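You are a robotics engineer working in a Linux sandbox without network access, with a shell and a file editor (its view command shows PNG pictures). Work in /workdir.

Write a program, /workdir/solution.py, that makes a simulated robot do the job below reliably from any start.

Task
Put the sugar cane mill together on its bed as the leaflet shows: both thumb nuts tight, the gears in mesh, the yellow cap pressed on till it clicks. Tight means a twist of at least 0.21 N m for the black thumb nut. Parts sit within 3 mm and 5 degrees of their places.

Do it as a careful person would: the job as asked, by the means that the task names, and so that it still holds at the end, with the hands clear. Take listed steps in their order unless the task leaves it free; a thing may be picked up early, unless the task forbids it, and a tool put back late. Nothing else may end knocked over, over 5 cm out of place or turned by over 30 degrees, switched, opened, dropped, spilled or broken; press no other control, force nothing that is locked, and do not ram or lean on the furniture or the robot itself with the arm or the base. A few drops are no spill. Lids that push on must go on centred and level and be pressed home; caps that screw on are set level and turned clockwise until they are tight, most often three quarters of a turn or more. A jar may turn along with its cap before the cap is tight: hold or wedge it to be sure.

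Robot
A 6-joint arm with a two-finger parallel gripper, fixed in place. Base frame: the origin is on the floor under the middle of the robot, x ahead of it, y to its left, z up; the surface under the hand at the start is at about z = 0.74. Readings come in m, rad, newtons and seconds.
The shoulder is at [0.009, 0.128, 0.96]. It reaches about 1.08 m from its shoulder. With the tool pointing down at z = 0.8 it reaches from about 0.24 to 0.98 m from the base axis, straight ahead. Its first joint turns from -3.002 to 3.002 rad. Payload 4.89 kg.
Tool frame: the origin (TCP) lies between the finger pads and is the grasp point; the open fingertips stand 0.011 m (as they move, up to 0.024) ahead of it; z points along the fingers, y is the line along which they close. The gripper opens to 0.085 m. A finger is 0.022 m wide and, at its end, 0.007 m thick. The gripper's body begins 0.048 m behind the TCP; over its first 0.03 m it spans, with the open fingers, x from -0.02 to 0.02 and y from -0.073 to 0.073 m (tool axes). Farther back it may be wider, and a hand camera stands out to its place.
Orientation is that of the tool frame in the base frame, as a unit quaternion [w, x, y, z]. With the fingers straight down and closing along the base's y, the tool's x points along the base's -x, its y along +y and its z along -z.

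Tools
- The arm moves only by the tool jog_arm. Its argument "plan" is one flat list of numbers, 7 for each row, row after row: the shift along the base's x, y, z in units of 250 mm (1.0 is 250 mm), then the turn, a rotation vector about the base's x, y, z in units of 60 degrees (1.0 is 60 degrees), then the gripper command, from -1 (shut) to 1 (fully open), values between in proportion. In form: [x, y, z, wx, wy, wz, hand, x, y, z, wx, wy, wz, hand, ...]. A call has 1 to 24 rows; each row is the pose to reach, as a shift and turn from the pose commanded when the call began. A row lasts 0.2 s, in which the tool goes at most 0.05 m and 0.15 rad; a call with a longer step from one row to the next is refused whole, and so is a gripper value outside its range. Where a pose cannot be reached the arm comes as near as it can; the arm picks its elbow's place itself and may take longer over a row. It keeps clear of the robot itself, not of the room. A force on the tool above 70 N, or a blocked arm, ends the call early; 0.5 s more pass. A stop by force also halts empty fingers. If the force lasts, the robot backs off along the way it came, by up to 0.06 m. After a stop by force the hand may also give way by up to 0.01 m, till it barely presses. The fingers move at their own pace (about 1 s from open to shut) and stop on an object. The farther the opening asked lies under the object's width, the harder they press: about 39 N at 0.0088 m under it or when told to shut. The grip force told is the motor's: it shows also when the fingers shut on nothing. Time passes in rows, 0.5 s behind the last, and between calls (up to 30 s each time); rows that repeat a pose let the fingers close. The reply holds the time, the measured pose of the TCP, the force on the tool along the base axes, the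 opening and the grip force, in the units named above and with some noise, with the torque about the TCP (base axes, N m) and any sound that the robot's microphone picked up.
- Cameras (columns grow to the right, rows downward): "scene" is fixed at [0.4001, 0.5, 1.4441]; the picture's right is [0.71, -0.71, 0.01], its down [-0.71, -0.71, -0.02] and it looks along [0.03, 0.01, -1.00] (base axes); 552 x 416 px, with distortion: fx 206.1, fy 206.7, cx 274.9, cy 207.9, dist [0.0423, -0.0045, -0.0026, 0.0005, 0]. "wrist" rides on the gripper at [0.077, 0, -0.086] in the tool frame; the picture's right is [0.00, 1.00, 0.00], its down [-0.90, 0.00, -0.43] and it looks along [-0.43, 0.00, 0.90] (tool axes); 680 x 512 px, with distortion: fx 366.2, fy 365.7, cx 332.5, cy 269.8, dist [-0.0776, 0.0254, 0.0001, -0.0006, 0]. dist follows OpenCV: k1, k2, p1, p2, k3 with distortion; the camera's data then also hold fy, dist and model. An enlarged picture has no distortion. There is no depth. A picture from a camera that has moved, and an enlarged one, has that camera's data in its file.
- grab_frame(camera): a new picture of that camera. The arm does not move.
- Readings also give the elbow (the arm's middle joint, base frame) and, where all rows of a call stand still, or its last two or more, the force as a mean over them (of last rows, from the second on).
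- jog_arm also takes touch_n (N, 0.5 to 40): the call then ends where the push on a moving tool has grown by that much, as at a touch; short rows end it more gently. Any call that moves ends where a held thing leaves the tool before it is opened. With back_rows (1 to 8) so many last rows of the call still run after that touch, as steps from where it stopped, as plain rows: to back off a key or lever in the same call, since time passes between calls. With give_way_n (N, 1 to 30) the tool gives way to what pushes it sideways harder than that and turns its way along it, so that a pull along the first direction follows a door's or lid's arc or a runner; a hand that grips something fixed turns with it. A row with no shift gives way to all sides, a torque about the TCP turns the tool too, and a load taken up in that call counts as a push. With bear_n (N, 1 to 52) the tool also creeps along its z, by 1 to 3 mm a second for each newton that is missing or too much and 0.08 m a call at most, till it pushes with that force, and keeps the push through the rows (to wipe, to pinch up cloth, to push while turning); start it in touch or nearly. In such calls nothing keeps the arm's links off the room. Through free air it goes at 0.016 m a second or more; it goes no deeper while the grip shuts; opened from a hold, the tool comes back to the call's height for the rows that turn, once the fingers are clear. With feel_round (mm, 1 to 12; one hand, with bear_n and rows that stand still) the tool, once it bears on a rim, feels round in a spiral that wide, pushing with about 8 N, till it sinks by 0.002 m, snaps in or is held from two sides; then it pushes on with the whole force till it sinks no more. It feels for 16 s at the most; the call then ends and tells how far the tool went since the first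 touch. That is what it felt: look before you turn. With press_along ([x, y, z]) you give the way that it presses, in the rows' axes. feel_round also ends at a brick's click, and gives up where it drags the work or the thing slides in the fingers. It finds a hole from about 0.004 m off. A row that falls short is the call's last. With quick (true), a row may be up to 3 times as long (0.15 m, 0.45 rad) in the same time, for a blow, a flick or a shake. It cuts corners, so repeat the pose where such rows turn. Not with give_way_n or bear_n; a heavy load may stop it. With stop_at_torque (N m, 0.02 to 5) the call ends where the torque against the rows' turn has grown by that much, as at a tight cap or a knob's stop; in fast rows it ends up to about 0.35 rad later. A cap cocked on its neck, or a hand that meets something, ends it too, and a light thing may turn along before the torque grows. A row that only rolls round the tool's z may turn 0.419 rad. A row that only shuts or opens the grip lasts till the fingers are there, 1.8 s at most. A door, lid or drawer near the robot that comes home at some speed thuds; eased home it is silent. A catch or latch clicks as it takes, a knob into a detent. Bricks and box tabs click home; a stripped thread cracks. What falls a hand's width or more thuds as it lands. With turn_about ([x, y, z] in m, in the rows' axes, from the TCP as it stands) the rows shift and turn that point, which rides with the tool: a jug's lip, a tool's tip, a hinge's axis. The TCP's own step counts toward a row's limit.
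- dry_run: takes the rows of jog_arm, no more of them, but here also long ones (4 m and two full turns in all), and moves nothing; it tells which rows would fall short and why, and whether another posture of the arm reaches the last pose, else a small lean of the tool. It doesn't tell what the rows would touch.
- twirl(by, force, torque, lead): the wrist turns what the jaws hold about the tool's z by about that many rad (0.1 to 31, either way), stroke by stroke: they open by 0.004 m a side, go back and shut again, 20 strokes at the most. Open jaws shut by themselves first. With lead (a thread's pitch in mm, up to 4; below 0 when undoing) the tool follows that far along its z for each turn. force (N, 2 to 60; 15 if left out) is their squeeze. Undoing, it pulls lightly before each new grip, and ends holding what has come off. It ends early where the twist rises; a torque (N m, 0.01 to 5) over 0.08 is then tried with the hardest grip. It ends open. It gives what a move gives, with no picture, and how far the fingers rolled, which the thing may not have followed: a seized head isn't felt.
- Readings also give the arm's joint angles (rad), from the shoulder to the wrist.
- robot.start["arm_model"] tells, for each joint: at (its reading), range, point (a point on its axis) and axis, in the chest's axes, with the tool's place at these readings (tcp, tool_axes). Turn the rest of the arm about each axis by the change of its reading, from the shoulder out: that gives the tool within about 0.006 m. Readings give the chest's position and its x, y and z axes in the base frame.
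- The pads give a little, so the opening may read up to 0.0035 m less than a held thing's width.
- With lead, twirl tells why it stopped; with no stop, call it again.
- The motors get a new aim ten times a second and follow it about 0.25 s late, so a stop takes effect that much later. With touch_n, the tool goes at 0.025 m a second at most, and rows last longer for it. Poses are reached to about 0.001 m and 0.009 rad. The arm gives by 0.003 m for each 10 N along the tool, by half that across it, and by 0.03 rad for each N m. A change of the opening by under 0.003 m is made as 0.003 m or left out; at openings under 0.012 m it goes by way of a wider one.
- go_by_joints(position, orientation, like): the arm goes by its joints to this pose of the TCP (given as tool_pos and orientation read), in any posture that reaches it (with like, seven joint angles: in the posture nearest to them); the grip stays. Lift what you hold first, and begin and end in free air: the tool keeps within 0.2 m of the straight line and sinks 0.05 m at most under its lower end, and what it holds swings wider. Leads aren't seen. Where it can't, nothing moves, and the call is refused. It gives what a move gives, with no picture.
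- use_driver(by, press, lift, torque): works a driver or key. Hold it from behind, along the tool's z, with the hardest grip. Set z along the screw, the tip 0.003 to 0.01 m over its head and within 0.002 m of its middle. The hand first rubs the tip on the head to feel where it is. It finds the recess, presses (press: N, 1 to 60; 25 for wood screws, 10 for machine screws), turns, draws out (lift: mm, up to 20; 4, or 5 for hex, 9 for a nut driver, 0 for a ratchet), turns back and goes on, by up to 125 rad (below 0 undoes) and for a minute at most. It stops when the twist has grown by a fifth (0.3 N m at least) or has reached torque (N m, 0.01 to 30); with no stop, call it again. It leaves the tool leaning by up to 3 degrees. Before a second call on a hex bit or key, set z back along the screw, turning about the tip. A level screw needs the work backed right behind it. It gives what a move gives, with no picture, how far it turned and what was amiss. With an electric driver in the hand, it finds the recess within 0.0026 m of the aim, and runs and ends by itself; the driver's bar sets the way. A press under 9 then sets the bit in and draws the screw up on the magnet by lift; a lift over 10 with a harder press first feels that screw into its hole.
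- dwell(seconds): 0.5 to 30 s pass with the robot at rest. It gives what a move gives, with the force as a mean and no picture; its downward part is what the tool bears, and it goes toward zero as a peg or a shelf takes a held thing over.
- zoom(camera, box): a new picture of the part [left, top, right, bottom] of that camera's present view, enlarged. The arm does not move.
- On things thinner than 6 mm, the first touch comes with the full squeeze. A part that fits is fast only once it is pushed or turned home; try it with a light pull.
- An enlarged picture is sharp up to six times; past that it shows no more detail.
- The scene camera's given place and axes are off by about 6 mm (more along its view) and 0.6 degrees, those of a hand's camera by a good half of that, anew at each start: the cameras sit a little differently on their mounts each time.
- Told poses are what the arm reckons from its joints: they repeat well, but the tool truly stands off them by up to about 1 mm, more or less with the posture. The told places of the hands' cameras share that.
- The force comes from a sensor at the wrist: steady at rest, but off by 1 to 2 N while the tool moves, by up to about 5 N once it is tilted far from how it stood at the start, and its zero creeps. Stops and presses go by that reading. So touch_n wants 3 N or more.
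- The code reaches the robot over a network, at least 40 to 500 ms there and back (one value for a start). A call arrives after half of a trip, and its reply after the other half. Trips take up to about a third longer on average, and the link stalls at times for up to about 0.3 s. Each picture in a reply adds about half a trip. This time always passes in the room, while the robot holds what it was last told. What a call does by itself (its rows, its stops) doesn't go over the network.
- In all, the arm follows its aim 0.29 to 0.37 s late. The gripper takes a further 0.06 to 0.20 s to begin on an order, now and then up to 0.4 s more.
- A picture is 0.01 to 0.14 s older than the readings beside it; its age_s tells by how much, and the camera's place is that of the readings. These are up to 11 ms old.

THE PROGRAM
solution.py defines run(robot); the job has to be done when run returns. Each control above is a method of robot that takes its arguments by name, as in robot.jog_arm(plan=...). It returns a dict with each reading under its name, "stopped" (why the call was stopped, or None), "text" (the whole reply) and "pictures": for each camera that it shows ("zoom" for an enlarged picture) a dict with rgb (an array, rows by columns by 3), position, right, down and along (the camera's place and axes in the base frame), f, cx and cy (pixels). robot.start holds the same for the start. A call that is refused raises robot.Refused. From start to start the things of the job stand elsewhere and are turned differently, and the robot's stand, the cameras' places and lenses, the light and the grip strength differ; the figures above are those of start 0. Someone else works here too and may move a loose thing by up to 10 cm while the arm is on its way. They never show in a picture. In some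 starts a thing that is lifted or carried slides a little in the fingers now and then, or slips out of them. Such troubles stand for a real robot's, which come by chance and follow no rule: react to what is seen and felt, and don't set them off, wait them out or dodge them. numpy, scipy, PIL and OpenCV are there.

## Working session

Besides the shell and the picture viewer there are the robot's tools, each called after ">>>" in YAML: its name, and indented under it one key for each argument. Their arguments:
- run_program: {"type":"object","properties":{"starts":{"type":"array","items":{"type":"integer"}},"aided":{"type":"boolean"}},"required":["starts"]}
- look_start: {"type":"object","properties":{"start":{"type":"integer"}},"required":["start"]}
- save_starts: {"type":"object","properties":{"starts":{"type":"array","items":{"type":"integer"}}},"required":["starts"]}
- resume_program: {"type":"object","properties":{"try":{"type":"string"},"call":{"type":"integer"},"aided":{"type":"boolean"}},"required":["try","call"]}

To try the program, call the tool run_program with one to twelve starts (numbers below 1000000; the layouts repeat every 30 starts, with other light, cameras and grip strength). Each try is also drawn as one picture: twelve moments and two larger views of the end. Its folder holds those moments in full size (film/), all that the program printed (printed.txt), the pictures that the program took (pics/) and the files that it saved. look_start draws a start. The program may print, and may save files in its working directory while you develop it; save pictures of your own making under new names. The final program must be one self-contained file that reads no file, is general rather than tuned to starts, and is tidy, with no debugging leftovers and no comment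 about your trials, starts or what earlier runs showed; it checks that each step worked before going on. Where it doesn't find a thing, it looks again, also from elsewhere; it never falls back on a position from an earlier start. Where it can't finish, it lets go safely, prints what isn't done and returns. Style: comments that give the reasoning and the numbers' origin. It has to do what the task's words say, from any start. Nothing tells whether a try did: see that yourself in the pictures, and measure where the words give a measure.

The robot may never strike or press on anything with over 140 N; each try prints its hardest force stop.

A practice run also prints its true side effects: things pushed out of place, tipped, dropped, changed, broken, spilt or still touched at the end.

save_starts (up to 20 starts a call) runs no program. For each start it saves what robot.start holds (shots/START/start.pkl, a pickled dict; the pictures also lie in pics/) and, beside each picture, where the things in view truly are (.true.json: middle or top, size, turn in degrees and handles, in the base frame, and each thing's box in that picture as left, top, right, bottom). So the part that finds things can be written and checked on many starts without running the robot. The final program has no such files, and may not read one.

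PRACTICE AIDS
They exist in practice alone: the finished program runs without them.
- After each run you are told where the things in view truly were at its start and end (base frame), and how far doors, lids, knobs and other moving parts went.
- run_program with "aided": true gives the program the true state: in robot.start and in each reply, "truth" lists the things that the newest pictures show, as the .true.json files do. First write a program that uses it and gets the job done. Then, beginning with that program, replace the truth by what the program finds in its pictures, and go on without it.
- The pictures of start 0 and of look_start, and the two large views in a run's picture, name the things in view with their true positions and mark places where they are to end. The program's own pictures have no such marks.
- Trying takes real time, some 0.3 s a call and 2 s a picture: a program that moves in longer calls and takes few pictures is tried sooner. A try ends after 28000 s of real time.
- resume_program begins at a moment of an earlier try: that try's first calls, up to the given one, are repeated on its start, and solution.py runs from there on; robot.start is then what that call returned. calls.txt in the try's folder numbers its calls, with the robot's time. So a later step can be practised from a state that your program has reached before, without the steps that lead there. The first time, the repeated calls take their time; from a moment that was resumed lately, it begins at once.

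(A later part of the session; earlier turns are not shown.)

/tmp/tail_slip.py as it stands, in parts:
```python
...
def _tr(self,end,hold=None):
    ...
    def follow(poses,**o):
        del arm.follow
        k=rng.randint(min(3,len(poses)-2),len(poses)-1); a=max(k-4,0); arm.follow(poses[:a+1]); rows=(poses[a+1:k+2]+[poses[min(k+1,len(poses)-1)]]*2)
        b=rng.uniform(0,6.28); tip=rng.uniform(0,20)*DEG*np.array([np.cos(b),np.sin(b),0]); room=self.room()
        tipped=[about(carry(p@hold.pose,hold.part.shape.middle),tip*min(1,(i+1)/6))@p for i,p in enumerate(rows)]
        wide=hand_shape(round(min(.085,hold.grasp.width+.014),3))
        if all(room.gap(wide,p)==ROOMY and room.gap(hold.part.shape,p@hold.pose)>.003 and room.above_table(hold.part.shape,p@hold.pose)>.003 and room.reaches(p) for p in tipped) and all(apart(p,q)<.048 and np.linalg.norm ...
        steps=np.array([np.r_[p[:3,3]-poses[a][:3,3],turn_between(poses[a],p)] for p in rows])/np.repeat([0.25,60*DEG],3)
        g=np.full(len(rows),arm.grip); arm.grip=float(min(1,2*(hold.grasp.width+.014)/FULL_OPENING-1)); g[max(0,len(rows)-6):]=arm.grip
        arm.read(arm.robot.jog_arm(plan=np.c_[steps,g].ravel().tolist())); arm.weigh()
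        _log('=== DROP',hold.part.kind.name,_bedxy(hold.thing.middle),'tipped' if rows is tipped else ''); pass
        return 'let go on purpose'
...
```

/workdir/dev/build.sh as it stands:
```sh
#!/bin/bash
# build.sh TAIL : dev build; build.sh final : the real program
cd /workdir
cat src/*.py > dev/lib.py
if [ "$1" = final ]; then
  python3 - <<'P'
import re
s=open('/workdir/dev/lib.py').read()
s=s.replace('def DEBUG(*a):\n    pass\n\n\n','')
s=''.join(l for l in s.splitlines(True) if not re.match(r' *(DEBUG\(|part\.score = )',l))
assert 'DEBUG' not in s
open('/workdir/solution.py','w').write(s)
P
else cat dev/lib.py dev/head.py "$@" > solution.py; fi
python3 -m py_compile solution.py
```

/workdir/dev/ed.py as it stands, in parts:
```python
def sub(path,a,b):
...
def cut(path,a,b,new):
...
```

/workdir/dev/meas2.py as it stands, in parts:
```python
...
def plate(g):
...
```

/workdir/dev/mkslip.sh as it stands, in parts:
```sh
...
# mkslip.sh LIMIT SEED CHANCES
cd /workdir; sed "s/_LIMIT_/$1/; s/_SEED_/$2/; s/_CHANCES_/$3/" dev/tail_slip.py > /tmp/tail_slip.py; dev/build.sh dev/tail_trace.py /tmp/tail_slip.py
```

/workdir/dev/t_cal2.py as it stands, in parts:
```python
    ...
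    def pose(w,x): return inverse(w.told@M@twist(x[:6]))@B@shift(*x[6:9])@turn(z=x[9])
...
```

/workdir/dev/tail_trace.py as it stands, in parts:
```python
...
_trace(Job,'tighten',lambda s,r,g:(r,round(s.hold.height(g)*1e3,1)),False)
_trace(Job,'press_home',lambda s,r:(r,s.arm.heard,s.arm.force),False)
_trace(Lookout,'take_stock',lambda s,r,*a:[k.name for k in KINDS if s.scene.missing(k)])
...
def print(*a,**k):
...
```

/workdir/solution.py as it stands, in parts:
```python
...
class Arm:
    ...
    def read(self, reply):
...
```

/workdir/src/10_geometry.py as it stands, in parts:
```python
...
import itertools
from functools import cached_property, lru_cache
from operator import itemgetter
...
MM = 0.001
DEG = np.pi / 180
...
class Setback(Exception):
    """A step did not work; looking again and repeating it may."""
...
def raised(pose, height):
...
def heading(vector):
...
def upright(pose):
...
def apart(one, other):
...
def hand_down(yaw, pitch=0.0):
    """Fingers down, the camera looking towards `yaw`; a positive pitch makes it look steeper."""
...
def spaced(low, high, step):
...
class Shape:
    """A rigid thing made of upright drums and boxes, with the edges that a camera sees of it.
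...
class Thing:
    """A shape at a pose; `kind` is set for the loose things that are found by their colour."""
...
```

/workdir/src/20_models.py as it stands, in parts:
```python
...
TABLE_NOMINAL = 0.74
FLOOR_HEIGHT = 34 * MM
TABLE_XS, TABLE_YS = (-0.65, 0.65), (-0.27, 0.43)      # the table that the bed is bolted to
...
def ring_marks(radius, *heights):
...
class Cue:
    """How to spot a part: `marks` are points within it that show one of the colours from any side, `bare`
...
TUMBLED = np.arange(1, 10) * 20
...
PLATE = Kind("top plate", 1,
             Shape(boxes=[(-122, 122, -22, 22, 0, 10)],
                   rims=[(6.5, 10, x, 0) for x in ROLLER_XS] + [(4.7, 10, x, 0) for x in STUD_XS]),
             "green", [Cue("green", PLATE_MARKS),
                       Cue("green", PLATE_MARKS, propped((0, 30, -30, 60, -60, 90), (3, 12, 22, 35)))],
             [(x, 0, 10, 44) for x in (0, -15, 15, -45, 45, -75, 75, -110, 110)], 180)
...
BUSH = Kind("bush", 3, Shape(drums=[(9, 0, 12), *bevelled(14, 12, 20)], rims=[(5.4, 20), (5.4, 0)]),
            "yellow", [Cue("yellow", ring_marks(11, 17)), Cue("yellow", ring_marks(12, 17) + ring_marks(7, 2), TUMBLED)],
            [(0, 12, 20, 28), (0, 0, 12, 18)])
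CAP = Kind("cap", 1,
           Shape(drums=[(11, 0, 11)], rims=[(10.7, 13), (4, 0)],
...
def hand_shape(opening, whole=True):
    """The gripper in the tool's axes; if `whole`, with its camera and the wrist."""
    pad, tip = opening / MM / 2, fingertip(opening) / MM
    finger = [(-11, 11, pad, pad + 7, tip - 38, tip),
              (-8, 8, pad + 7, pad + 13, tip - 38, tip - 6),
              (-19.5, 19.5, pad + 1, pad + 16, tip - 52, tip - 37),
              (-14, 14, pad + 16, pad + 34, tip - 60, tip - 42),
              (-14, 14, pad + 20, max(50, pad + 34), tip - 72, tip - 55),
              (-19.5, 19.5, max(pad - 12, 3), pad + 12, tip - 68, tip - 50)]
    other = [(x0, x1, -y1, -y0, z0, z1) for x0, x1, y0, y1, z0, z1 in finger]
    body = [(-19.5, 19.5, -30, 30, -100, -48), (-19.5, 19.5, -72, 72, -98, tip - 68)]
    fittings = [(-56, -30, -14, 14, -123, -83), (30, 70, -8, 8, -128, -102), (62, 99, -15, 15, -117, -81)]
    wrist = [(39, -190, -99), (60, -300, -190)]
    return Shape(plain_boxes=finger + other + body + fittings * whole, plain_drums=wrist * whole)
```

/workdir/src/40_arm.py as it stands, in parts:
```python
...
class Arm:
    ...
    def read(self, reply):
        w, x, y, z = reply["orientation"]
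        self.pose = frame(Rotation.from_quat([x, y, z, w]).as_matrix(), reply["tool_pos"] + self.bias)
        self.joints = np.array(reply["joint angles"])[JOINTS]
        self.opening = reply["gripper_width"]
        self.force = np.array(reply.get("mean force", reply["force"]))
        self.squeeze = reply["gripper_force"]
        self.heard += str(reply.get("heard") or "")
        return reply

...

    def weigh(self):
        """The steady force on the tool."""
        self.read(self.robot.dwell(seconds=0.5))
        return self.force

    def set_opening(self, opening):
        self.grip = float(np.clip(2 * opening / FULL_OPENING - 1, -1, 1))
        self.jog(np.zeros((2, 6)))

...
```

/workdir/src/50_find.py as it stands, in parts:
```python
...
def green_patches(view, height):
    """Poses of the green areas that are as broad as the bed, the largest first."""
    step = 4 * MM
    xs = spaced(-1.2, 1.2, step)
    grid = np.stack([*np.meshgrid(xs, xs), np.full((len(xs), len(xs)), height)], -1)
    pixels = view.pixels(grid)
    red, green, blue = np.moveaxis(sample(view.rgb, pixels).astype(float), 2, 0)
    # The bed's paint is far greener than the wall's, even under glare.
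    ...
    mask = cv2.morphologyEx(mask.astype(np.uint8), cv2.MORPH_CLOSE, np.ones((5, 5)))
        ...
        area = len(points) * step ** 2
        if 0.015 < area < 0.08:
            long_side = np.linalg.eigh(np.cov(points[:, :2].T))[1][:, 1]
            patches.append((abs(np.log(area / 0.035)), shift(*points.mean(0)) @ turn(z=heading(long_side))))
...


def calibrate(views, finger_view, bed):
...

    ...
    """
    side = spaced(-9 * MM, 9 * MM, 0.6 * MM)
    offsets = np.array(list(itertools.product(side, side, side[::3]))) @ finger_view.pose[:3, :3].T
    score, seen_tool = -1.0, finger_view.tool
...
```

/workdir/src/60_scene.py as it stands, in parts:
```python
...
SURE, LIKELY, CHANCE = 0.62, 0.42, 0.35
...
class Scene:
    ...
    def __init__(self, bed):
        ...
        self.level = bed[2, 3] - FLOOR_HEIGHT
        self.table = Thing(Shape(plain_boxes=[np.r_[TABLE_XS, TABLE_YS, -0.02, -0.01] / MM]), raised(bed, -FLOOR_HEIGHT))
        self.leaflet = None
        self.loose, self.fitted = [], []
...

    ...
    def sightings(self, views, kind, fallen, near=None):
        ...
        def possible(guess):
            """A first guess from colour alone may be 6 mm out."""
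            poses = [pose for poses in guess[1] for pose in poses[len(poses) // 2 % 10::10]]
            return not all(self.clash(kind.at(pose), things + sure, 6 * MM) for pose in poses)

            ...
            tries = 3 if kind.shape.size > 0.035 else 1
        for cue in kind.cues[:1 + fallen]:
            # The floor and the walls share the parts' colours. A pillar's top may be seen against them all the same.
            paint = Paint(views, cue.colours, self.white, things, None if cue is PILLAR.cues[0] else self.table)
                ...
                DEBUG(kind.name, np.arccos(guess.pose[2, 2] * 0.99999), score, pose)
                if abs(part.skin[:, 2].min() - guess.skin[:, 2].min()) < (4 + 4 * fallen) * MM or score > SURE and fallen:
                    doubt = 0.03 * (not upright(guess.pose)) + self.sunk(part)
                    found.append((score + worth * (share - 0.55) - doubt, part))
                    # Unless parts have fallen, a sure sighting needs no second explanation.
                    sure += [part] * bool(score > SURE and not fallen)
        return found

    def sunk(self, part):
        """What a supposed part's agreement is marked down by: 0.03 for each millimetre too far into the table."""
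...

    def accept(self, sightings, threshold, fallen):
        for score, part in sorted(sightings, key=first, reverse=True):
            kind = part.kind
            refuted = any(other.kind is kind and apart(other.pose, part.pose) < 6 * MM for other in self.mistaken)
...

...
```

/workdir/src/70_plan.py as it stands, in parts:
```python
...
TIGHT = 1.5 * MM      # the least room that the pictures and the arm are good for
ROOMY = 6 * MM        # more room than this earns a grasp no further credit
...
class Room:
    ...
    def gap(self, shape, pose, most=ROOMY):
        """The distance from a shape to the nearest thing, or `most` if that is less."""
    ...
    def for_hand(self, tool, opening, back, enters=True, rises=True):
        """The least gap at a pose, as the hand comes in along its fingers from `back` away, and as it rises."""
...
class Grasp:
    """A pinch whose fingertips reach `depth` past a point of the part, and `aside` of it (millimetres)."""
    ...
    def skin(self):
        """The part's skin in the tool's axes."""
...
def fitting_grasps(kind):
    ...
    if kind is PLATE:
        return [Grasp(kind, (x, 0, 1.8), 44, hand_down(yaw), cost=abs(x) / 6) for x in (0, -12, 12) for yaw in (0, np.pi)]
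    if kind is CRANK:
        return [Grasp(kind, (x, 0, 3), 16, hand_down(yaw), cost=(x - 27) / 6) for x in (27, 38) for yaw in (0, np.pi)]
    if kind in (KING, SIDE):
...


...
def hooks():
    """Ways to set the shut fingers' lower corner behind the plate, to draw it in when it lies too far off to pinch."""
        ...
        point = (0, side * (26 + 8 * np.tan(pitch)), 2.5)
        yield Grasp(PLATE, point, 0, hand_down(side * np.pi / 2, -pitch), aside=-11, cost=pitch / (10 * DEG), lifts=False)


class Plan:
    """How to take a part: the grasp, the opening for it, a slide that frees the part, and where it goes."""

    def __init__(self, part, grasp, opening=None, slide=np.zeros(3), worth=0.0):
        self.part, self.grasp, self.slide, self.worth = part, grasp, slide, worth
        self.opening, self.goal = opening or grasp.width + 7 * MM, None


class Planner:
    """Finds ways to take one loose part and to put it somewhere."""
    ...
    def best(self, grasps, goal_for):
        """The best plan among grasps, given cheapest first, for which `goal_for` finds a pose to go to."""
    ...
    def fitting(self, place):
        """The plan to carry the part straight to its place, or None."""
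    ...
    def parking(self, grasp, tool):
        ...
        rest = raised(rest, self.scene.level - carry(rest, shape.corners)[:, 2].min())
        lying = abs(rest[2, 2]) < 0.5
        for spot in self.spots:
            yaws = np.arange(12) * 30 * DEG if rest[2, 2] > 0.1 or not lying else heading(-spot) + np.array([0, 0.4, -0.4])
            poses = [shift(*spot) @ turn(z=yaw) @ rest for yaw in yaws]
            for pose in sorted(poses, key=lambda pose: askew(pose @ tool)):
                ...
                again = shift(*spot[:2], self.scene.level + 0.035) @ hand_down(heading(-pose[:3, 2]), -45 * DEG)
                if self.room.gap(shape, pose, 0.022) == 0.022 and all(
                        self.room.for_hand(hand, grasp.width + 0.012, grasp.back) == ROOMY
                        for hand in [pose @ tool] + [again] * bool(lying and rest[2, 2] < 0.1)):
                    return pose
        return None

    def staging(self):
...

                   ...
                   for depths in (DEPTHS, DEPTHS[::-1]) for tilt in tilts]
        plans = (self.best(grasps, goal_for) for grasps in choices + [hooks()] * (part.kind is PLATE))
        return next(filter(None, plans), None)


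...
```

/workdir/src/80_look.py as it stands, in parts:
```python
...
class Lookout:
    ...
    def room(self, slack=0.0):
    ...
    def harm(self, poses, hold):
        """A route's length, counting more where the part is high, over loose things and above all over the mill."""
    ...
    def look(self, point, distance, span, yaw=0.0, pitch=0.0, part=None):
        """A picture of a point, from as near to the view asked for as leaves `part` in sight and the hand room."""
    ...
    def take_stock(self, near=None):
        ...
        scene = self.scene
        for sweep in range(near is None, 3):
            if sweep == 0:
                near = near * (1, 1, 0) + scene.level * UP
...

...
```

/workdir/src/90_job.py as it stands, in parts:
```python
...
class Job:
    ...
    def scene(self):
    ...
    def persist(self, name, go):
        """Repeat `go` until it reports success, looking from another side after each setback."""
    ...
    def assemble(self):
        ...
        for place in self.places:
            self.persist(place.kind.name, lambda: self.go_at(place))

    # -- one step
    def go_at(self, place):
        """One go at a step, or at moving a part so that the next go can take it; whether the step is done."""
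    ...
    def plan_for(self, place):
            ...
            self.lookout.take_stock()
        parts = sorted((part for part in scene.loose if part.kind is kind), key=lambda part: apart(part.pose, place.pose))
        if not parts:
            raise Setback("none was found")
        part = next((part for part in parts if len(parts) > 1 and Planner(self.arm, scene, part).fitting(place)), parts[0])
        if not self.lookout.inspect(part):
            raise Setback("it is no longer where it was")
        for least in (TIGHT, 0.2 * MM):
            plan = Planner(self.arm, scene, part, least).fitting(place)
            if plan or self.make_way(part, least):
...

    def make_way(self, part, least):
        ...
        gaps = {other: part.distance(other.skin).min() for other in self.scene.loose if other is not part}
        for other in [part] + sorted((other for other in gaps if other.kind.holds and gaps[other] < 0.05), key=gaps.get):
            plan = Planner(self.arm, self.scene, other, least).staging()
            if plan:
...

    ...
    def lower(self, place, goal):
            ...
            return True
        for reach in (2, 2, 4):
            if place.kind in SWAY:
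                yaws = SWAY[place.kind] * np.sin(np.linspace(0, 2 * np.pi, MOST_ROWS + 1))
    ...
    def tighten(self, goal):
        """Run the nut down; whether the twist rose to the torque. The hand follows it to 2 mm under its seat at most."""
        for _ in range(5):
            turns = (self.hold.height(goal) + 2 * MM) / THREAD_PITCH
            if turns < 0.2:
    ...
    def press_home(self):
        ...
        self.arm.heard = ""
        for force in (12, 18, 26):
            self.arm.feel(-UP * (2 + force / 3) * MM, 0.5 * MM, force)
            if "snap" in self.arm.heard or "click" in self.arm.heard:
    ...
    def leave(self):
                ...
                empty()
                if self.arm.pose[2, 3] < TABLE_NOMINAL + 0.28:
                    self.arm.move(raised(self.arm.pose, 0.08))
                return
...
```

```bash
cd /workdir/dev && python3 - <<'E'
from ed import *
S='/workdir/src/'
# models
sub(S+'20_models.py','''            "yellow", [Cue("yellow", ring_marks(11, 17)), Cue("yellow", ring_marks(12, 17) + ring_marks(7, 2), TUMBLED)],
            [(0, 12, 20, 28), (0, 0, 12, 18)])''','''            "yellow",
            [Cue("yellow", ring_marks(11, 17)), Cue("yellow", ring_marks(12, 17) + ring_marks(7, 2), TUMBLED)],
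            [(0, 12, 20, 28), (0, 0, 12, 18)])''')
sub(S+'20_models.py','''    """The gripper in the tool's axes; if `whole`, with its camera and the wrist."""''',
'''    """The gripper in the tool's axes, by its data and pictures of it; if `whole`, with its camera and the wrist."""''')
sub(S+'20_models.py','''    return Shape(plain_boxes=finger + other + body + fittings * whole, plain_drums=wrist * whole)
''','''    if not whole:
        return Shape(plain_boxes=finger + other + body)
    return Shape(plain_boxes=finger + other + body + fittings, plain_drums=wrist)
''')
# finding
sub(S+'50_find.py','''    side = spaced(-9 * MM, 9 * MM, 0.6 * MM)
''','''    # The camera sits some 3 mm and 0.006 rad off its told place; the fingers are sought three times as far.
    side = spaced(-9 * MM, 9 * MM, 0.6 * MM)
''')
sub(S+'50_find.py','''        if 0.015 < area < 0.08:
''','''        # From above the bed covers 0.035 square metres; things that touch it may hide or add some.
        if 0.015 < area < 0.08:
''')
# scene
sub(S+'60_scene.py','''        self.table = Thing(Shape(plain_boxes=[np.r_[TABLE_XS, TABLE_YS, -0.02, -0.01] / MM]), raised(bed, -FLOOR_HEIGHT))
''','''        slab = Shape(plain_boxes=[np.r_[TABLE_XS, TABLE_YS, -0.02, -0.01] / MM])
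        self.table = Thing(slab, raised(bed, -FLOOR_HEIGHT))
''')
sub(S+'60_scene.py','''            """A first guess from colour alone may be 6 mm out."""
''','''            """Whether any of a guess's turns (every tenth is tried) is free; colour alone may be 6 mm out."""
''')
sub(S+'60_scene.py','''        for cue in kind.cues[:1 + fallen]:
''','''        for cue in kind.cues if fallen else kind.cues[:1]:
''')
sub(S+'60_scene.py','''                if abs(part.skin[:, 2].min() - guess.skin[:, 2].min()) < (4 + 4 * fallen) * MM or score > SURE and fallen:
                    doubt = 0.03 * (not upright(guess.pose)) + self.sunk(part)
                    found.append((score + worth * (share - 0.55) - doubt, part))
                    # Unless parts have fallen, a sure sighting needs no second explanation.
                    sure += [part] * bool(score > SURE and not fallen)
''','''                # A fit that has drifted off its support has caught on something else, unless it is a propped part.
                drift = abs(part.skin[:, 2].min() - guess.skin[:, 2].min())
                if drift < 4 * MM or fallen and (drift < 8 * MM or score > SURE):
                    doubt = 0.03 * (not upright(guess.pose)) + self.sunk(part)
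                    found.append((score + worth * (share - 0.55) - doubt, part))
                    # Unless parts have fallen, a sure sighting needs no second explanation.
                    if score > SURE and not fallen:
                        sure.append(part)
''')
sub(S+'60_scene.py','''    def accept(self, sightings, threshold, fallen):
''','''    def accept(self, sightings, threshold, fallen):
        """Take the best sightings that fit in with all else as parts; any but the plainest await a closer look."""
''')
# planning
sub(S+'70_plan.py','''        return [Grasp(kind, (x, 0, 1.8), 44, hand_down(yaw), cost=abs(x) / 6) for x in (0, -12, 12) for yaw in (0, np.pi)]
''','''        return [Grasp(kind, (x, 0, 1.8), 44, hand_down(yaw), cost=abs(x) / 6)
                for x in (0, -12, 12) for yaw in (0, np.pi)]
''')
sub(S+'70_plan.py','''        yield Grasp(PLATE, point, 0, hand_down(side * np.pi / 2, -pitch), aside=-11, cost=pitch / (10 * DEG), lifts=False)
''','''        axes = hand_down(side * np.pi / 2, -pitch)
        yield Grasp(PLATE, point, 0, axes, aside=-11, cost=pitch / (10 * DEG), lifts=False)
''')
sub(S+'70_plan.py','''        lying = abs(rest[2, 2]) < 0.5
        for spot in self.spots:
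            yaws = np.arange(12) * 30 * DEG if rest[2, 2] > 0.1 or not lying else heading(-spot) + np.array([0, 0.4, -0.4])
''','''        lying = -0.5 < rest[2, 2] < 0.1
        for spot in self.spots:
            yaws = heading(-spot) + np.array([0, 0.4, -0.4]) if lying else np.arange(12) * 30 * DEG
''')
sub(S+'70_plan.py','''                if self.room.gap(shape, pose, 0.022) == 0.022 and all(
                        self.room.for_hand(hand, grasp.width + 0.012, grasp.back) == ROOMY
                        for hand in [pose @ tool] + [again] * bool(lying and rest[2, 2] < 0.1)):
''','''                hands = [pose @ tool, again] if lying else [pose @ tool]
                if self.room.gap(shape, pose, 0.022) == 0.022 and all(
                        self.room.for_hand(hand, grasp.width + 0.012, grasp.back) == ROOMY for hand in hands):
''')
sub(S+'70_plan.py','''        plans = (self.best(grasps, goal_for) for grasps in choices + [hooks()] * (part.kind is PLATE))
        return next(filter(None, plans), None)
''','''        if part.kind is PLATE:
            choices.append(hooks())
        return next(filter(None, (self.best(grasps, goal_for) for grasps in choices)), None)
''')
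sub(S+'70_plan.py','''    """How to take a part: the grasp, the opening for it, a slide that frees the part, and where it goes."""
''','''    """How to take a part: the grasp, the opening for it, a slide that frees the part, and where it goes.

    Its worth is the room that it leaves in millimetres, less the costs of an awkward grasp and a long slide.
    """
''')
# looking
sub(S+'80_look.py','''        for sweep in range(near is None, 3):
''','''        for sweep in (1, 2) if near is None else (0, 1, 2):
''')
# job
sub(S+'90_job.py','''        parts = sorted((part for part in scene.loose if part.kind is kind), key=lambda part: apart(part.pose, place.pose))
        if not parts:
            raise Setback("none was found")
        part = next((part for part in parts if len(parts) > 1 and Planner(self.arm, scene, part).fitting(place)), parts[0])
''','''        parts = [part for part in scene.loose if part.kind is kind]
        if not parts:
            raise Setback("none was found")
        # Of like parts, the nearest that can be taken as it stands goes first and so makes room for the others.
        parts.sort(key=lambda part: apart(part.pose, place.pose))
        ready = (part for part in parts if len(parts) > 1 and Planner(self.arm, scene, part).fitting(place))
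        part = next(ready, parts[0])
''')
sub(S+'90_job.py','''        for other in [part] + sorted((other for other in gaps if other.kind.holds and gaps[other] < 0.05), key=gaps.get):
''','''        neighbours = [other for other in gaps if other.kind.holds and gaps[other] < 0.05]
        for other in [part, *sorted(neighbours, key=gaps.get)]:
''')
sub(S+'90_job.py','''        """Run the nut down; whether the twist rose to the torque. The hand follows it to 2 mm under its seat at most."""
        for _ in range(5):
''','''        """Run the nut down; whether the twist rose to the torque."""
        for _ in range(5):
            # The hand follows the thread, but not on past the seat: a nut that does not run would take it to the plate.
''')
sub(S+'90_job.py','''        for force in (12, 18, 26):
''','''        # The arm gives 1 mm for each 3 N, which the way down allows for.
        for force in (12, 18, 26):
''')
sub(S+'90_job.py','''        for reach in (2, 2, 4):
''','''        # The seats leave about 1 mm of play, so a hole that was missed is felt for within 2 mm, then within 4.
        for reach in (2, 2, 4):
''')
sub(S+'90_job.py','''        for least in (TIGHT, 0.2 * MM):
''','''        # A grasp with next to no room is a last resort; the hand feels its way in, so a miss does no harm.
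        for least in (TIGHT, 0.2 * MM):
''')
sub(S+'90_job.py','''            self.persist(place.kind.name, lambda: self.go_at(place))
''','''            self.persist(place.kind.name, partial(self.go_at, place))
            print(f"{place.kind.name}: fitted")
''')
sub(S+'10_geometry.py','from functools import cached_property, lru_cache','from functools import cached_property, lru_cache, partial')
sub(S+'90_job.py','''                if self.arm.pose[2, 3] < TABLE_NOMINAL + 0.28:
''','''                # The mill stands 0.2 m high.
                if self.arm.pose[2, 3] < TABLE_NOMINAL + 0.28:
''')
E
cd /workdir; dev/build.sh final; awk 'length>120{print FILENAME":"FNR": "$0}' solution.py; python3 - <<'E'
import ast,re,collections
s=open('/workdir/solution.py').read(); t=ast.parse(s)
names=collections.Counter(re.findall(r'[A-Za-z_]\w*',s))
for n in ast.walk(t):
    if isinstance(n,(ast.FunctionDef,ast.ClassDef)) and names[n.name]<2 and not n.name.startswith('__'): print('unused',n.name)
    if isinstance(n,ast.Name) and isinstance(n.ctx,ast.Store) and names[n.id]<2: print('unused var',n.id,n.lineno)
    if isinstance(n,ast.Attribute) and isinstance(n.ctx,ast.Store) and names[n.attr]<2: print('unused attr',n.attr,n.lineno)
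    if isinstance(n,ast.arg) and names[n.arg]<2: print('unused arg',n.arg,n.lineno)
E
grep -n -i -E "\b(start|starts|trial|try|tries|run|runs|debug)\b" solution.py | grep -E '#|"""' | cut -c1-170
```

```text
unused weigh
189:            # The outline runs along the tangents from the eye to the wall, drawn out to the eye's height.
286:# The bed's axes: the origin is the middle bush hole in the bed's floor, x runs along the row
307:# The leaflet's board: y runs up its face, which leans back from its foot on the table.
747:        """Joint angles for a pose in the start's elbow-up posture, or None if it is more awkward than `slack`."""
766:        """Run rows, each a shift and a rotation vector from where the tool is aimed now."""
795:        """Run through poses, the first of which is where the tool is; the reason for an early end, if any."""
941:    """Places, best first, where a part at one tilt shows its colour: how fully, and the poses to try from each end."""
1818:        # Depth and tilt show poorly, so the simpler explanations get a head start: no change, then a plain slide.
2110:        """Run the nut down; whether the twist rose to the torque."""
2112:            # The hand follows the thread, but not on past the seat: a nut that does not run would take it to the plate.
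```

```bash
cd /workdir/dev && python3 - <<'E'
from ed import *
S='/workdir/src/'
cut(S+'40_arm.py','    def weigh(self):','    def set_opening','')
sub(S+'40_arm.py','''        self.force = np.array(reply.get("mean force", reply["force"]))
''','')
sub('tail_trace.py','(r,s.arm.heard,s.arm.force)',"(r,s.arm.heard,s.robot.last['force'])")
sub('tail_slip.py','arm.weigh()','arm.read(arm.robot.dwell(seconds=0.5))')
E
grep -n "\.force\b\|weigh(" ../src/*.py; cd /workdir; dev/build.sh dev/tail_trace.py; cd dev; timeout 500 python3 t_plan.py 4 16 2>&1 | tail -30 | cut -c1-160
```

```text
gear: fitted
gear: fitted
crank: fitted
cap: fitted
   total 69 routing 35
== start 16
    stage strainer worth 3.1 lean 40->40 w 38 slide 0 [80, 59, 47]
strainer: fitted
bush: fitted
bush: fitted
bush: fitted
    stage king roller worth 4.1 lean 18->10 w 46 slide 0 lying [82, 110, 50]
    stage king roller worth 2.7 lean 50->40 w 46 slide 0 [50, 97, 85]
king roller: fitted
side roller: fitted
    stage side roller worth 5.9 lean 5->10 w 46 slide 0 lying [84, 55, 43]
    stage side roller worth 2.7 lean 50->40 w 46 slide 0 [50, 71]
side roller: fitted
pillar: fitted
pillar: fitted
    fit top plate worth 5.4 lean 0->0 w 44 slide 25 [48, 39, 171, 210, 198]
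top plate: fitted
thumb nut: fitted
thumb nut: fitted
gear: fitted
gear: fitted
gear: fitted
crank: fitted
cap: fitted
   total 53 routing 37
```

>>> run_program:
  starts: [33,43,45,48]

```text
start 33: the program ran to its end; ended at 1358 s after 580 calls; force stops 0; side effects: cane roller2 on the floor; picture: runs/021_start33/film.png
truly, at the start (base frame, m): brass bush middle [0.163, 0.733, 0.75], turned -43.0 degrees; pale side roller middle [0.484, 0.747, 0.794], turned -175.0 degrees; red gear middle [0.69, 0.134, 0.751], turned -141.0 degrees; brass bush middle [0.254, 0.585, 0.75], turned 67.0 degrees; dark king roller middle [0.581, 0.472, 0.806], turned 96.0 degrees; red gear middle [0.634, 0.21, 0.751], turned 76.0 degrees; brass bush middle [0.503, 0.593, 0.75], turned -12.0 degrees; pale side roller middle [0.251, 0.433, 0.794], turned 28.0 degrees; red gear middle [0.513, 0.279, 0.751], turned -147.0 degrees; juice strainer middle [0.153, 0.612, 0.75], turned -78.0 degrees; spacer pillar middle [0.467, 0.235, 0.775], turned 122.0 degrees; spacer pillar middle [0.349, 0.466, 0.775], turned 85.0 degrees; green top plate middle [0.837, 0.209, 0.745], turned 114.0 degrees; mill crank middle [0.365, 0.326, 0.769], turned 68.0 degrees; black thumb nut middle [0.554, 0.178, 0.747], turned 116.0 degrees; black thumb nut middle [0.633, 0.072, 0.747], turned 5.0 degrees
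truly, at the end (base frame, m): pale side roller middle [0.509, 0.437, 0.82], turned 60.0 degrees; red gear middle [0.69, 0.134, 0.751], turned -141.0 degrees; red gear middle [0.634, 0.21, 0.751], turned 76.0 degrees; spacer pillar middle [0.349, 0.466, 0.775], turned 85.0 degrees; green top plate middle [0.837, 0.209, 0.745], turned 114.0 degrees; black thumb nut middle [0.633, 0.072, 0.747], turned 5.0 degrees; roller rack middle [0.339, 0.651, 0.749], turned -45.0 degrees
Giving up. side roller: no success in 10 goes
Not fitted: side roller, pillar, pillar, top plate, thumb nut, thumb nut, gear, gear, gear, crank, cap
time 1357.0 calls 580

start 43: the program ran to its end; ended at 2670 s after 526 calls; force stops 0; side effects: none; picture: runs/021_start43/film.png
truly, at the start (base frame, m): brass bush middle [0.203, 0.826, 0.75], turned -90.0 degrees; pale side roller middle [0.029, 0.763, 0.794], turned 21.0 degrees; red gear middle [0.392, 0.457, 0.751], turned 50.0 degrees; brass bush middle [0.273, 0.72, 0.75], turned -34.0 degrees; dark king roller middle [0.398, 0.894, 0.806], turned 90.0 degrees; red gear middle [0.728, 0.531, 0.751], turned 13.0 degrees; brass bush middle [0.243, 0.988, 0.75], turned -125.0 degrees; pale side roller middle [0.493, 0.754, 0.794], turned -39.0 degrees; red gear middle [0.514, 0.419, 0.751], turned -24.0 degrees; juice strainer middle [0.062, 0.906, 0.75], turned -6.0 degrees; spacer pillar middle [0.162, 0.618, 0.775], turned -18.0 degrees; spacer pillar middle [0.351, 0.98, 0.775], turned -1.0 degrees; green top plate middle [0.692, 0.404, 0.745], turned -42.0 degrees; mill crank middle [0.315, 0.568, 0.769], turned 74.0 degrees; black thumb nut middle [0.777, 0.449, 0.747], turned -58.0 degrees; black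 thumb nut middle [0.644, 0.27, 0.747], turned -180.0 degrees
truly, at the end (base frame, m): pale side roller middle [0.474, 0.614, 0.82], turned -120.0 degrees; red gear middle [0.392, 0.457, 0.751], turned 50.0 degrees; dark king roller middle [0.439, 0.65, 0.832], turned 46.0 degrees; red gear middle [0.728, 0.531, 0.751], turned 13.0 degrees; pale side roller middle [0.404, 0.685, 0.82], turned -120.0 degrees; red gear middle [0.514, 0.419, 0.751], turned -24.0 degrees; juice strainer middle [0.402, 0.613, 0.772], turned -36.0 degrees; spacer pillar middle [0.512, 0.576, 0.809], turned -1.0 degrees; green top plate middle [0.438, 0.65, 0.854], turned 135.0 degrees; mill crank middle [0.315, 0.568, 0.769], turned 74.0 degrees; black thumb nut middle [0.364, 0.725, 0.862], turned -164.0 degrees; black thumb nut middle [0.513, 0.577, 0.871], turned -31.0 degrees; mill leaflet middle [0.672, 0.842, 0.873], turned -49.0 degrees
Giving up. thumb nut: no success in 10 goes
Not fitted: thumb nut, gear, gear, gear, crank, cap
time 2669.6 calls 526

start 45: the program ran to its end; ended at 3073 s after 1049 calls; force stops 0; side effects: cane cap on the floor; picture: runs/021_start45/film.png
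truly, at the start (base frame, m): brass bush middle [0.43, 0.748, 0.75], turned -157.0 degrees; pale side roller middle [0.029, 0.742, 0.794], turned 78.0 degrees; red gear middle [0.805, 0.269, 0.751], turned 83.0 degrees; brass bush middle [0.194, 0.712, 0.75], turned 131.0 degrees; dark king roller middle [0.364, 0.481, 0.806], turned 80.0 degrees; red gear middle [0.62, 0.183, 0.751], turned 91.0 degrees; brass bush middle [0.334, 0.945, 0.75], turned -50.0 degrees; pale side roller middle [0.229, 0.557, 0.794], turned 83.0 degrees; red gear middle [0.458, 0.255, 0.751], turned 54.0 degrees; juice strainer middle [0.561, 0.595, 0.75], turned -8.0 degrees; spacer pillar middle [0.474, 0.63, 0.775], turned -20.0 degrees; spacer pillar middle [0.301, 0.633, 0.775], turned -157.0 degrees; green top plate middle [0.735, 0.492, 0.745], turned -69.0 degrees; mill crank middle [0.555, 0.331, 0.769], turned -96.0 degrees; black thumb nut middle [0.666, 0.293, 0.747], turned -156.0 degrees; black thumb nut middle [0.311, 0.534, 0.747], turned -74.0 degrees
truly, at the end (base frame, m): pale side roller middle [0.509, 0.509, 0.82], turned -30.0 degrees; red gear middle [0.509, 0.509, 0.865], turned 151.0 degrees; dark king roller middle [0.474, 0.545, 0.832], turned 45.0 degrees; red gear middle [0.439, 0.58, 0.865], turned 150.0 degrees; pale side roller middle [0.439, 0.579, 0.82], turned -30.0 degrees; red gear middle [0.474, 0.545, 0.865], turned 45.0 degrees; juice strainer middle [0.438, 0.508, 0.772], turned -8.0 degrees; spacer pillar middle [0.4, 0.618, 0.809], turned -5.0 degrees; spacer pillar middle [0.548, 0.47, 0.809], turned 155.0 degrees; green top plate middle [0.474, 0.544, 0.849], turned -45.0 degrees; mill crank middle [0.512, 0.507, 0.905], turned -45.0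 degrees; black thumb nut middle [0.548, 0.47, 0.861], turned -169.0 degrees; black thumb nut middle [0.4, 0.619, 0.861], turned -101.0 degrees; roller rack middle [0.269, 0.792, 0.749], turned -45.0 degrees
Giving up. cap: no success in 10 goes
Not fitted: cap
time 3072.3 calls 1049

start 48: the program ran to its end; ended at 1694 s after 538 calls; force stops 0; side effects: none; picture: runs/021_start48/film.png
truly, at the start (base frame, m): brass bush middle [0.387, 0.458, 0.75], turned -151.0 degrees; pale side roller middle [0.058, 0.752, 0.794], turned 15.0 degrees; red gear middle [0.449, 0.675, 0.751], turned 31.0 degrees; brass bush middle [0.43, 0.754, 0.75], turned 12.0 degrees; dark king roller middle [0.025, 0.848, 0.806], turned 95.0 degrees; red gear middle [0.651, 0.447, 0.751], turned -110.0 degrees; brass bush middle [0.292, 0.901, 0.75], turned 101.0 degrees; pale side roller middle [0.399, 0.849, 0.794], turned 12.0 degrees; red gear middle [0.658, 0.189, 0.751], turned -30.0 degrees; juice strainer middle [0.14, 0.784, 0.75], turned 153.0 degrees; spacer pillar middle [0.341, 0.359, 0.775], turned 165.0 degrees; spacer pillar middle [0.211, 0.634, 0.775], turned 24.0 degrees; green top plate middle [0.473, 0.208, 0.745], turned 134.0 degrees; mill crank middle [0.474, 0.392, 0.769], turned 29.0 degrees; black thumb nut middle [0.711, 0.325, 0.747], turned -163.0 degrees; black thumb nut middle [0.317, 0.551, 0.747], turned 109.0 degrees
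truly, at the end (base frame, m): pale side roller middle [0.403, 0.615, 0.82], turned -121.0 degrees; red gear middle [0.403, 0.615, 0.865], turned -120.0 degrees; dark king roller middle [0.439, 0.58, 0.832], turned 44.0 degrees; red gear middle [0.439, 0.58, 0.865], turned -135.0 degrees; pale side roller middle [0.475, 0.544, 0.82], turned -30.0 degrees; red gear middle [0.474, 0.545, 0.865], turned -30.0 degrees; juice strainer middle [0.401, 0.543, 0.772], turned 137.0 degrees; spacer pillar middle [0.513, 0.506, 0.809], turned 135.0 degrees; spacer pillar middle [0.364, 0.655, 0.809], turned 25.0 degrees; green top plate middle [0.438, 0.58, 0.849], turned -45.0 degrees; mill crank middle [0.476, 0.542, 0.905], turned -46.0 degrees; black thumb nut middle [0.513, 0.506, 0.861], turned -175.0 degrees; black thumb nut middle [0.364, 0.654, 0.861], turned 97.0 degrees; yellow crank cap middle [0.439, 0.58, 0.897], turned -67.0 degrees; mill leaflet middle [0.694, 0.721, 0.873], turned -38.0 degrees; roller rack middle [0.233, 0.827, 0.749], turned -45.0 degrees
The mill is together: nuts tight, cap clicked on.
time 1693.4 calls 538
```

```bash
cd /workdir; for s in 33 43 45 48; do echo "== $s"; grep -E "PRINT|\*\*|take_stock|square_up|make_way|survey" runs/021_start$s/trace.txt | cut -c1-170 | head -70; done
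```

```text
== 33
[  18     39] take_stock 
[  18     39] survey 
[  38     98]    take_stock -> []
[  57    138]   PRINT strainer: fitted
[  75    173]   PRINT bush: fitted
[  94    214]   PRINT bush: fitted
[ 113    258]   PRINT bush: fitted
[ 132    296]   PRINT king roller: fitted
[ 143    318]       ** jog_arm None stopped in row 8: the held thing left the tool; the commanded pose is now the measured one
[ 143    318]   PRINT side roller: a move ended early: stopped in row 8: the held thing left the tool; the commanded pose is now the measured one
[ 144    320]       ** jog_arm thud, thud None
[ 145    322] take_stock [-118. -163.   73.] 
[ 163    401] survey 
[ 184    473] survey 
[ 200    512]    take_stock -> ['side roller']
[ 220    561]   PRINT side roller: fitted
[ 220    561] take_stock 
[ 220    561] survey 
[ 240    600] survey 
[ 256    636]    take_stock -> ['side roller']
[ 256    636]   PRINT side roller: none was found
[ 256    636] take_stock 
[ 256    636] survey 
[ 276    681] survey 
[ 292    717]    take_stock -> ['side roller']
[ 292    717]   PRINT side roller: none was found
[ 292    717] take_stock 
[ 292    717] survey 
[ 312    764] survey 
[ 328    801]    take_stock -> ['side roller']
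[ 328    801]   PRINT side roller: none was found
[ 328    801] take_stock 
[ 328    801] survey 
[ 348    845] survey 
[ 364    881]    take_stock -> ['side roller']
[ 364    881]   PRINT side roller: none was found
[ 364    881] take_stock 
[ 364    881] survey 
[ 384    923] survey 
[ 400    958]    take_stock -> ['side roller']
[ 400    958]   PRINT side roller: none was found
[ 400    958] take_stock 
[ 400    958] survey 
[ 420   1002] survey 
[ 436   1038]    take_stock -> ['side roller']
[ 436   1038]   PRINT side roller: none was found
[ 436   1038] take_stock 
[ 436   1038] survey 
[ 456   1082] survey 
[ 472   1118]    take_stock -> ['side roller']
[ 472   1118]   PRINT side roller: none was found
[ 472   1118] take_stock 
[ 472   1118] survey 
[ 492   1162] survey 
[ 508   1198]    take_stock -> ['side roller']
[ 508   1198]   PRINT side roller: none was found
[ 508   1198] take_stock 
[ 508   1198] survey 
[ 528   1242] survey 
[ 544   1277]    take_stock -> ['side roller']
[ 544   1277]   PRINT side roller: none was found
[ 544   1277] take_stock 
[ 544   1277] survey 
[ 564   1322] survey 
[ 580   1357]    take_stock -> ['side roller']
[ 580   1357]   PRINT side roller: none was found
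== 43
[  18     36] take_stock 
[  18     36] survey 
[  38     87] survey 
[  64    155]    take_stock -> []
[  84    196]   PRINT strainer: fitted
[ 102    225]   PRINT bush: fitted
[ 121    259]   PRINT bush: fitted
[ 124    263] make_way <bush [-378.  102.  -24.] tilt 0> 0.0015 
[ 156    328]   PRINT bush: fitted
[ 160    332] make_way <king roller [-201.  144.   32.] tilt 0> 0.0015 
[ 194    402]   PRINT king roller: fitted
[ 229    502]   PRINT side roller: fitted
[ 249    545]   PRINT side roller: fitted
[ 269    590]   PRINT pillar: fitted
[ 272    593] make_way <pillar [-295.  172.    1.] tilt 0> 0.0015 
[ 308    677]   PRINT pillar: fitted
[ 328    723]   PRINT top plate: fitted
[ 345    890]       ** twirl None the twist at the wrist rose to the torque asked for
[ 349    896]   PRINT thumb nut: fitted
[ 367   1118]       ** twirl None the grip shut on nothing
[ 368   1120]       ** twirl None the jaws are shut, and hold nothing
[ 369   1122]       ** twirl None the jaws are shut, and hold nothing
[ 373   1128]   PRINT thumb nut: it is not fast
[ 384   1272]       ** twirl None the grip shut on nothing
[ 385   1274]       ** twirl None the jaws are shut, and hold nothing
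[ 386   1276]       ** twirl None the jaws are shut, and hold nothing
[ 390   1282]   PRINT thumb nut: it is not fast
[ 401   1456]       ** twirl None the grip shut on nothing
[ 402   1458]       ** twirl None the jaws are shut, and hold nothing
[ 403   1460]       ** twirl None the jaws are shut, and hold nothing
[ 407   1466]   PRINT thumb nut: it is not fast
[ 418   1652]       ** twirl None the grip shut on nothing
[ 419   1654]       ** twirl None the jaws are shut, and hold nothing
[ 420   1656]       ** twirl None the jaws are shut, and hold nothing
[ 424   1662]   PRINT thumb nut: it is not fast
[ 435   1849]       ** twirl None the grip shut on nothing
[ 436   1852]       ** twirl None the jaws are shut, and hold nothing
[ 437   1854]       ** twirl None the jaws are shut, and hold nothing
[ 441   1859]   PRINT thumb nut: it is not fast
[ 451   2002]       ** twirl None the grip shut on nothing
[ 452   2004]       ** twirl None the jaws are shut, and hold nothing
[ 453   2006]       ** twirl None the jaws are shut, and hold nothing
[ 454   2008]       ** twirl None the jaws are shut, and hold nothing
[ 458   2014]   PRINT thumb nut: it is not fast
[ 469   2157]       ** twirl None the grip shut on nothing
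[ 470   2159]       ** twirl None the jaws are shut, and hold nothing
[ 471   2162]       ** twirl None the jaws are shut, and hold nothing
[ 475   2167]   PRINT thumb nut: it is not fast
[ 485   2303]       ** twirl None the grip shut on nothing
[ 486   2305]       ** twirl None the jaws are shut, and hold nothing
[ 487   2307]       ** twirl None the jaws are shut, and hold nothing
[ 488   2309]       ** twirl None the jaws are shut, and hold nothing
[ 492   2315]   PRINT thumb nut: it is not fast
[ 502   2511]       ** twirl None the grip shut on nothing
[ 503   2513]       ** twirl None the jaws are shut, and hold nothing
[ 504   2515]       ** twirl None the jaws are shut, and hold nothing
[ 508   2521]   PRINT thumb nut: it is not fast
[ 518   2656]       ** twirl None the grip shut on nothing
[ 519   2658]       ** twirl None the jaws are shut, and hold nothing
[ 520   2660]       ** twirl None the jaws are shut, and hold nothing
[ 521   2662]       ** twirl None the jaws are shut, and hold nothing
[ 525   2668]   PRINT thumb nut: it is not fast
== 45
[  18     38] take_stock 
[  18     38] survey 
[  38     95]    take_stock -> []
[  56    126]   PRINT strainer: fitted
[  74    160]   PRINT bush: fitted
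[  80    170]   PRINT bush: the bush is no longer where it was
[  86    180] take_stock [-317.  -80.  -24.] 
[  99    222]    take_stock -> []
[  99    222]   PRINT bush: it is no longer where it was
[ 117    285]   PRINT bush: fitted
[ 120    290] make_way <bush [-383.  183.  -24.] tilt 0> 0.0015 
[ 152    359]   PRINT bush: fitted
[ 171    395]   PRINT king roller: fitted
[ 191    434]   PRINT side roller: fitted
[ 211    478]   PRINT side roller: fitted
[ 231    525]   PRINT pillar: fitted
[ 252    575]   PRINT pillar: fitted
[ 271    616]   PRINT top plate: fitted
[ 289    809]       ** twirl None the twist at the wrist rose to the torque asked for
[ 293    815]   PRINT thumb nut: fitted
[ 310   1009]       ** twirl None the twist at the wrist rose to the torque asked for
[ 314   1015]   PRINT thumb nut: fitted
[ 334   1055]   PRINT gear: fitted
[ 354   1097]   PRINT gear: fitted
[ 365   1119]       ** jog_arm None stopped in row 16: the held thing left the tool; the commanded pose is now the measured one
[ 365   1119]   PRINT gear: a move ended early: stopped in row 16: the held thing left the tool; the commanded pose is now the measured one
[ 367   1123] take_stock [ 54. 109.  -8.] 
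[ 384   1192]    take_stock -> []
[ 403   1260]   PRINT gear: fitted
[ 421   1295]   PRINT crank: fitted
[ 433   1326]       ** jog_arm None stopped in row 5: the held thing left the tool; the commanded pose is now the measured one
[ 433   1326]   PRINT cap: a move ended early: stopped in row 5: the held thing left the tool; the commanded pose is now the measured one
[ 435   1329]       ** jog_arm thud, thud, thud None
[ 438   1336] take_stock [  0. -27. 144.] 
[ 466   1442] survey 
[ 487   1482] survey 
[ 503   1515]    take_stock -> ['cap']
[ 503   1515]   PRINT cap: none was found
[ 505   1524] take_stock [ -0.   0. 115.] 
[ 533   1644] survey 
[ 554   1683] survey 
[ 570   1719]    take_stock -> ['cap']
[ 570   1719]   PRINT cap: none was found
[ 572   1729] take_stock [ -0.   0. 115.] 
[ 599   1832] survey 
[ 619   1868] survey 
[ 641   1924]    take_stock -> ['cap']
[ 641   1924]   PRINT cap: none was found
[ 643   1929] take_stock [ -0.   0. 115.] 
[ 671   2028] survey 
[ 692   2070] survey 
[ 708   2102]    take_stock -> ['cap']
[ 708   2102]   PRINT cap: none was found
[ 710   2111] take_stock [ -0.   0. 115.] 
[ 740   2221] survey 
[ 760   2268] survey 
[ 776   2301]    take_stock -> ['cap']
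[ 776   2301]   PRINT cap: none was found
[ 779   2313] take_stock [ -0.   0. 115.] 
[ 807   2414] survey 
[ 828   2454] survey 
[ 844   2487]    take_stock -> ['cap']
[ 844   2487]   PRINT cap: none was found
[ 846   2497] take_stock [ -0.   0. 115.] 
[ 874   2607] survey 
[ 895   2645] survey 
[ 911   2680]    take_stock -> ['cap']
[ 911   2680]   PRINT cap: none was found
[ 913   2690] take_stock [ -0.   0. 115.] 
[ 940   2801] survey 
== 48
[  18     39] take_stock 
[  18     39] survey 
[  36     92]    take_stock -> []
[  40     96] make_way <gear [-60.  75. -23.] tilt 0> 0.0015 
[  74    172]   PRINT strainer: fitted
[  84    188]       ** jog_arm None stopped in row 5: the held thing left the tool; the commanded pose is now the measured one
[  84    188]   PRINT bush: a move ended early: stopped in row 5: the held thing left the tool; the commanded pose is now the measured one
[  86    192] take_stock [ 40. -98.  37.] 
[ 101    243]    take_stock -> []
[ 119    307]   PRINT bush: fitted
[ 137    342]   PRINT bush: fitted
[ 140    346] make_way <bush [-331.  123.  -24.] tilt 0> 0.0015 
[ 173    414]   PRINT bush: fitted
[ 193    460]   PRINT king roller: fitted
[ 213    504]   PRINT side roller: fitted
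[ 217    510] make_way <side roller [-219.  162.   18.] tilt 0> 0.0015 
[ 252    589]   PRINT side roller: fitted
[ 273    639]   PRINT pillar: fitted
[ 293    687]   PRINT pillar: fitted
[ 314    738]   PRINT top plate: fitted
[ 331    939]       ** twirl None the twist at the wrist rose to the torque asked for
[ 335    944]   PRINT thumb nut: fitted
[ 352   1144]       ** twirl None the twist at the wrist rose to the torque asked for
[ 356   1150]   PRINT thumb nut: fitted
[ 376   1190]   PRINT gear: fitted
[ 395   1227]   PRINT gear: fitted
[ 406   1250]       ** jog_arm None stopped in row 20: the held thing left the tool; the commanded pose is now the measured one
[ 406   1250]   PRINT gear: a move ended early: stopped in row 20: the held thing left the tool; the commanded pose is now the measured one
[ 408   1254] take_stock [  50. -149.   64.] 
[ 422   1314]    take_stock -> []
[ 433   1364]       ** jog_arm None stopped in row 4: the held thing left the tool; the commanded pose is now the measured one
[ 433   1364]   PRINT gear: a move ended early: stopped in row 4: the held thing left the tool; the commanded pose is now the measured one
[ 435   1367] take_stock [  50. -150.   59.] 
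[ 451   1433]    take_stock -> []
[ 458   1476]   PRINT gear: the gear is no longer where it was
[ 464   1488] take_stock [  50. -150.  -23.] 
[ 478   1544]    take_stock -> []
[ 478   1544]   PRINT gear: it is no longer where it was
[ 498   1611]   PRINT gear: fitted
[ 517   1648]   PRINT crank: fitted
[ 533   1685]       ** jog_arm snap None
[ 537   1691]   PRINT cap: fitted
```

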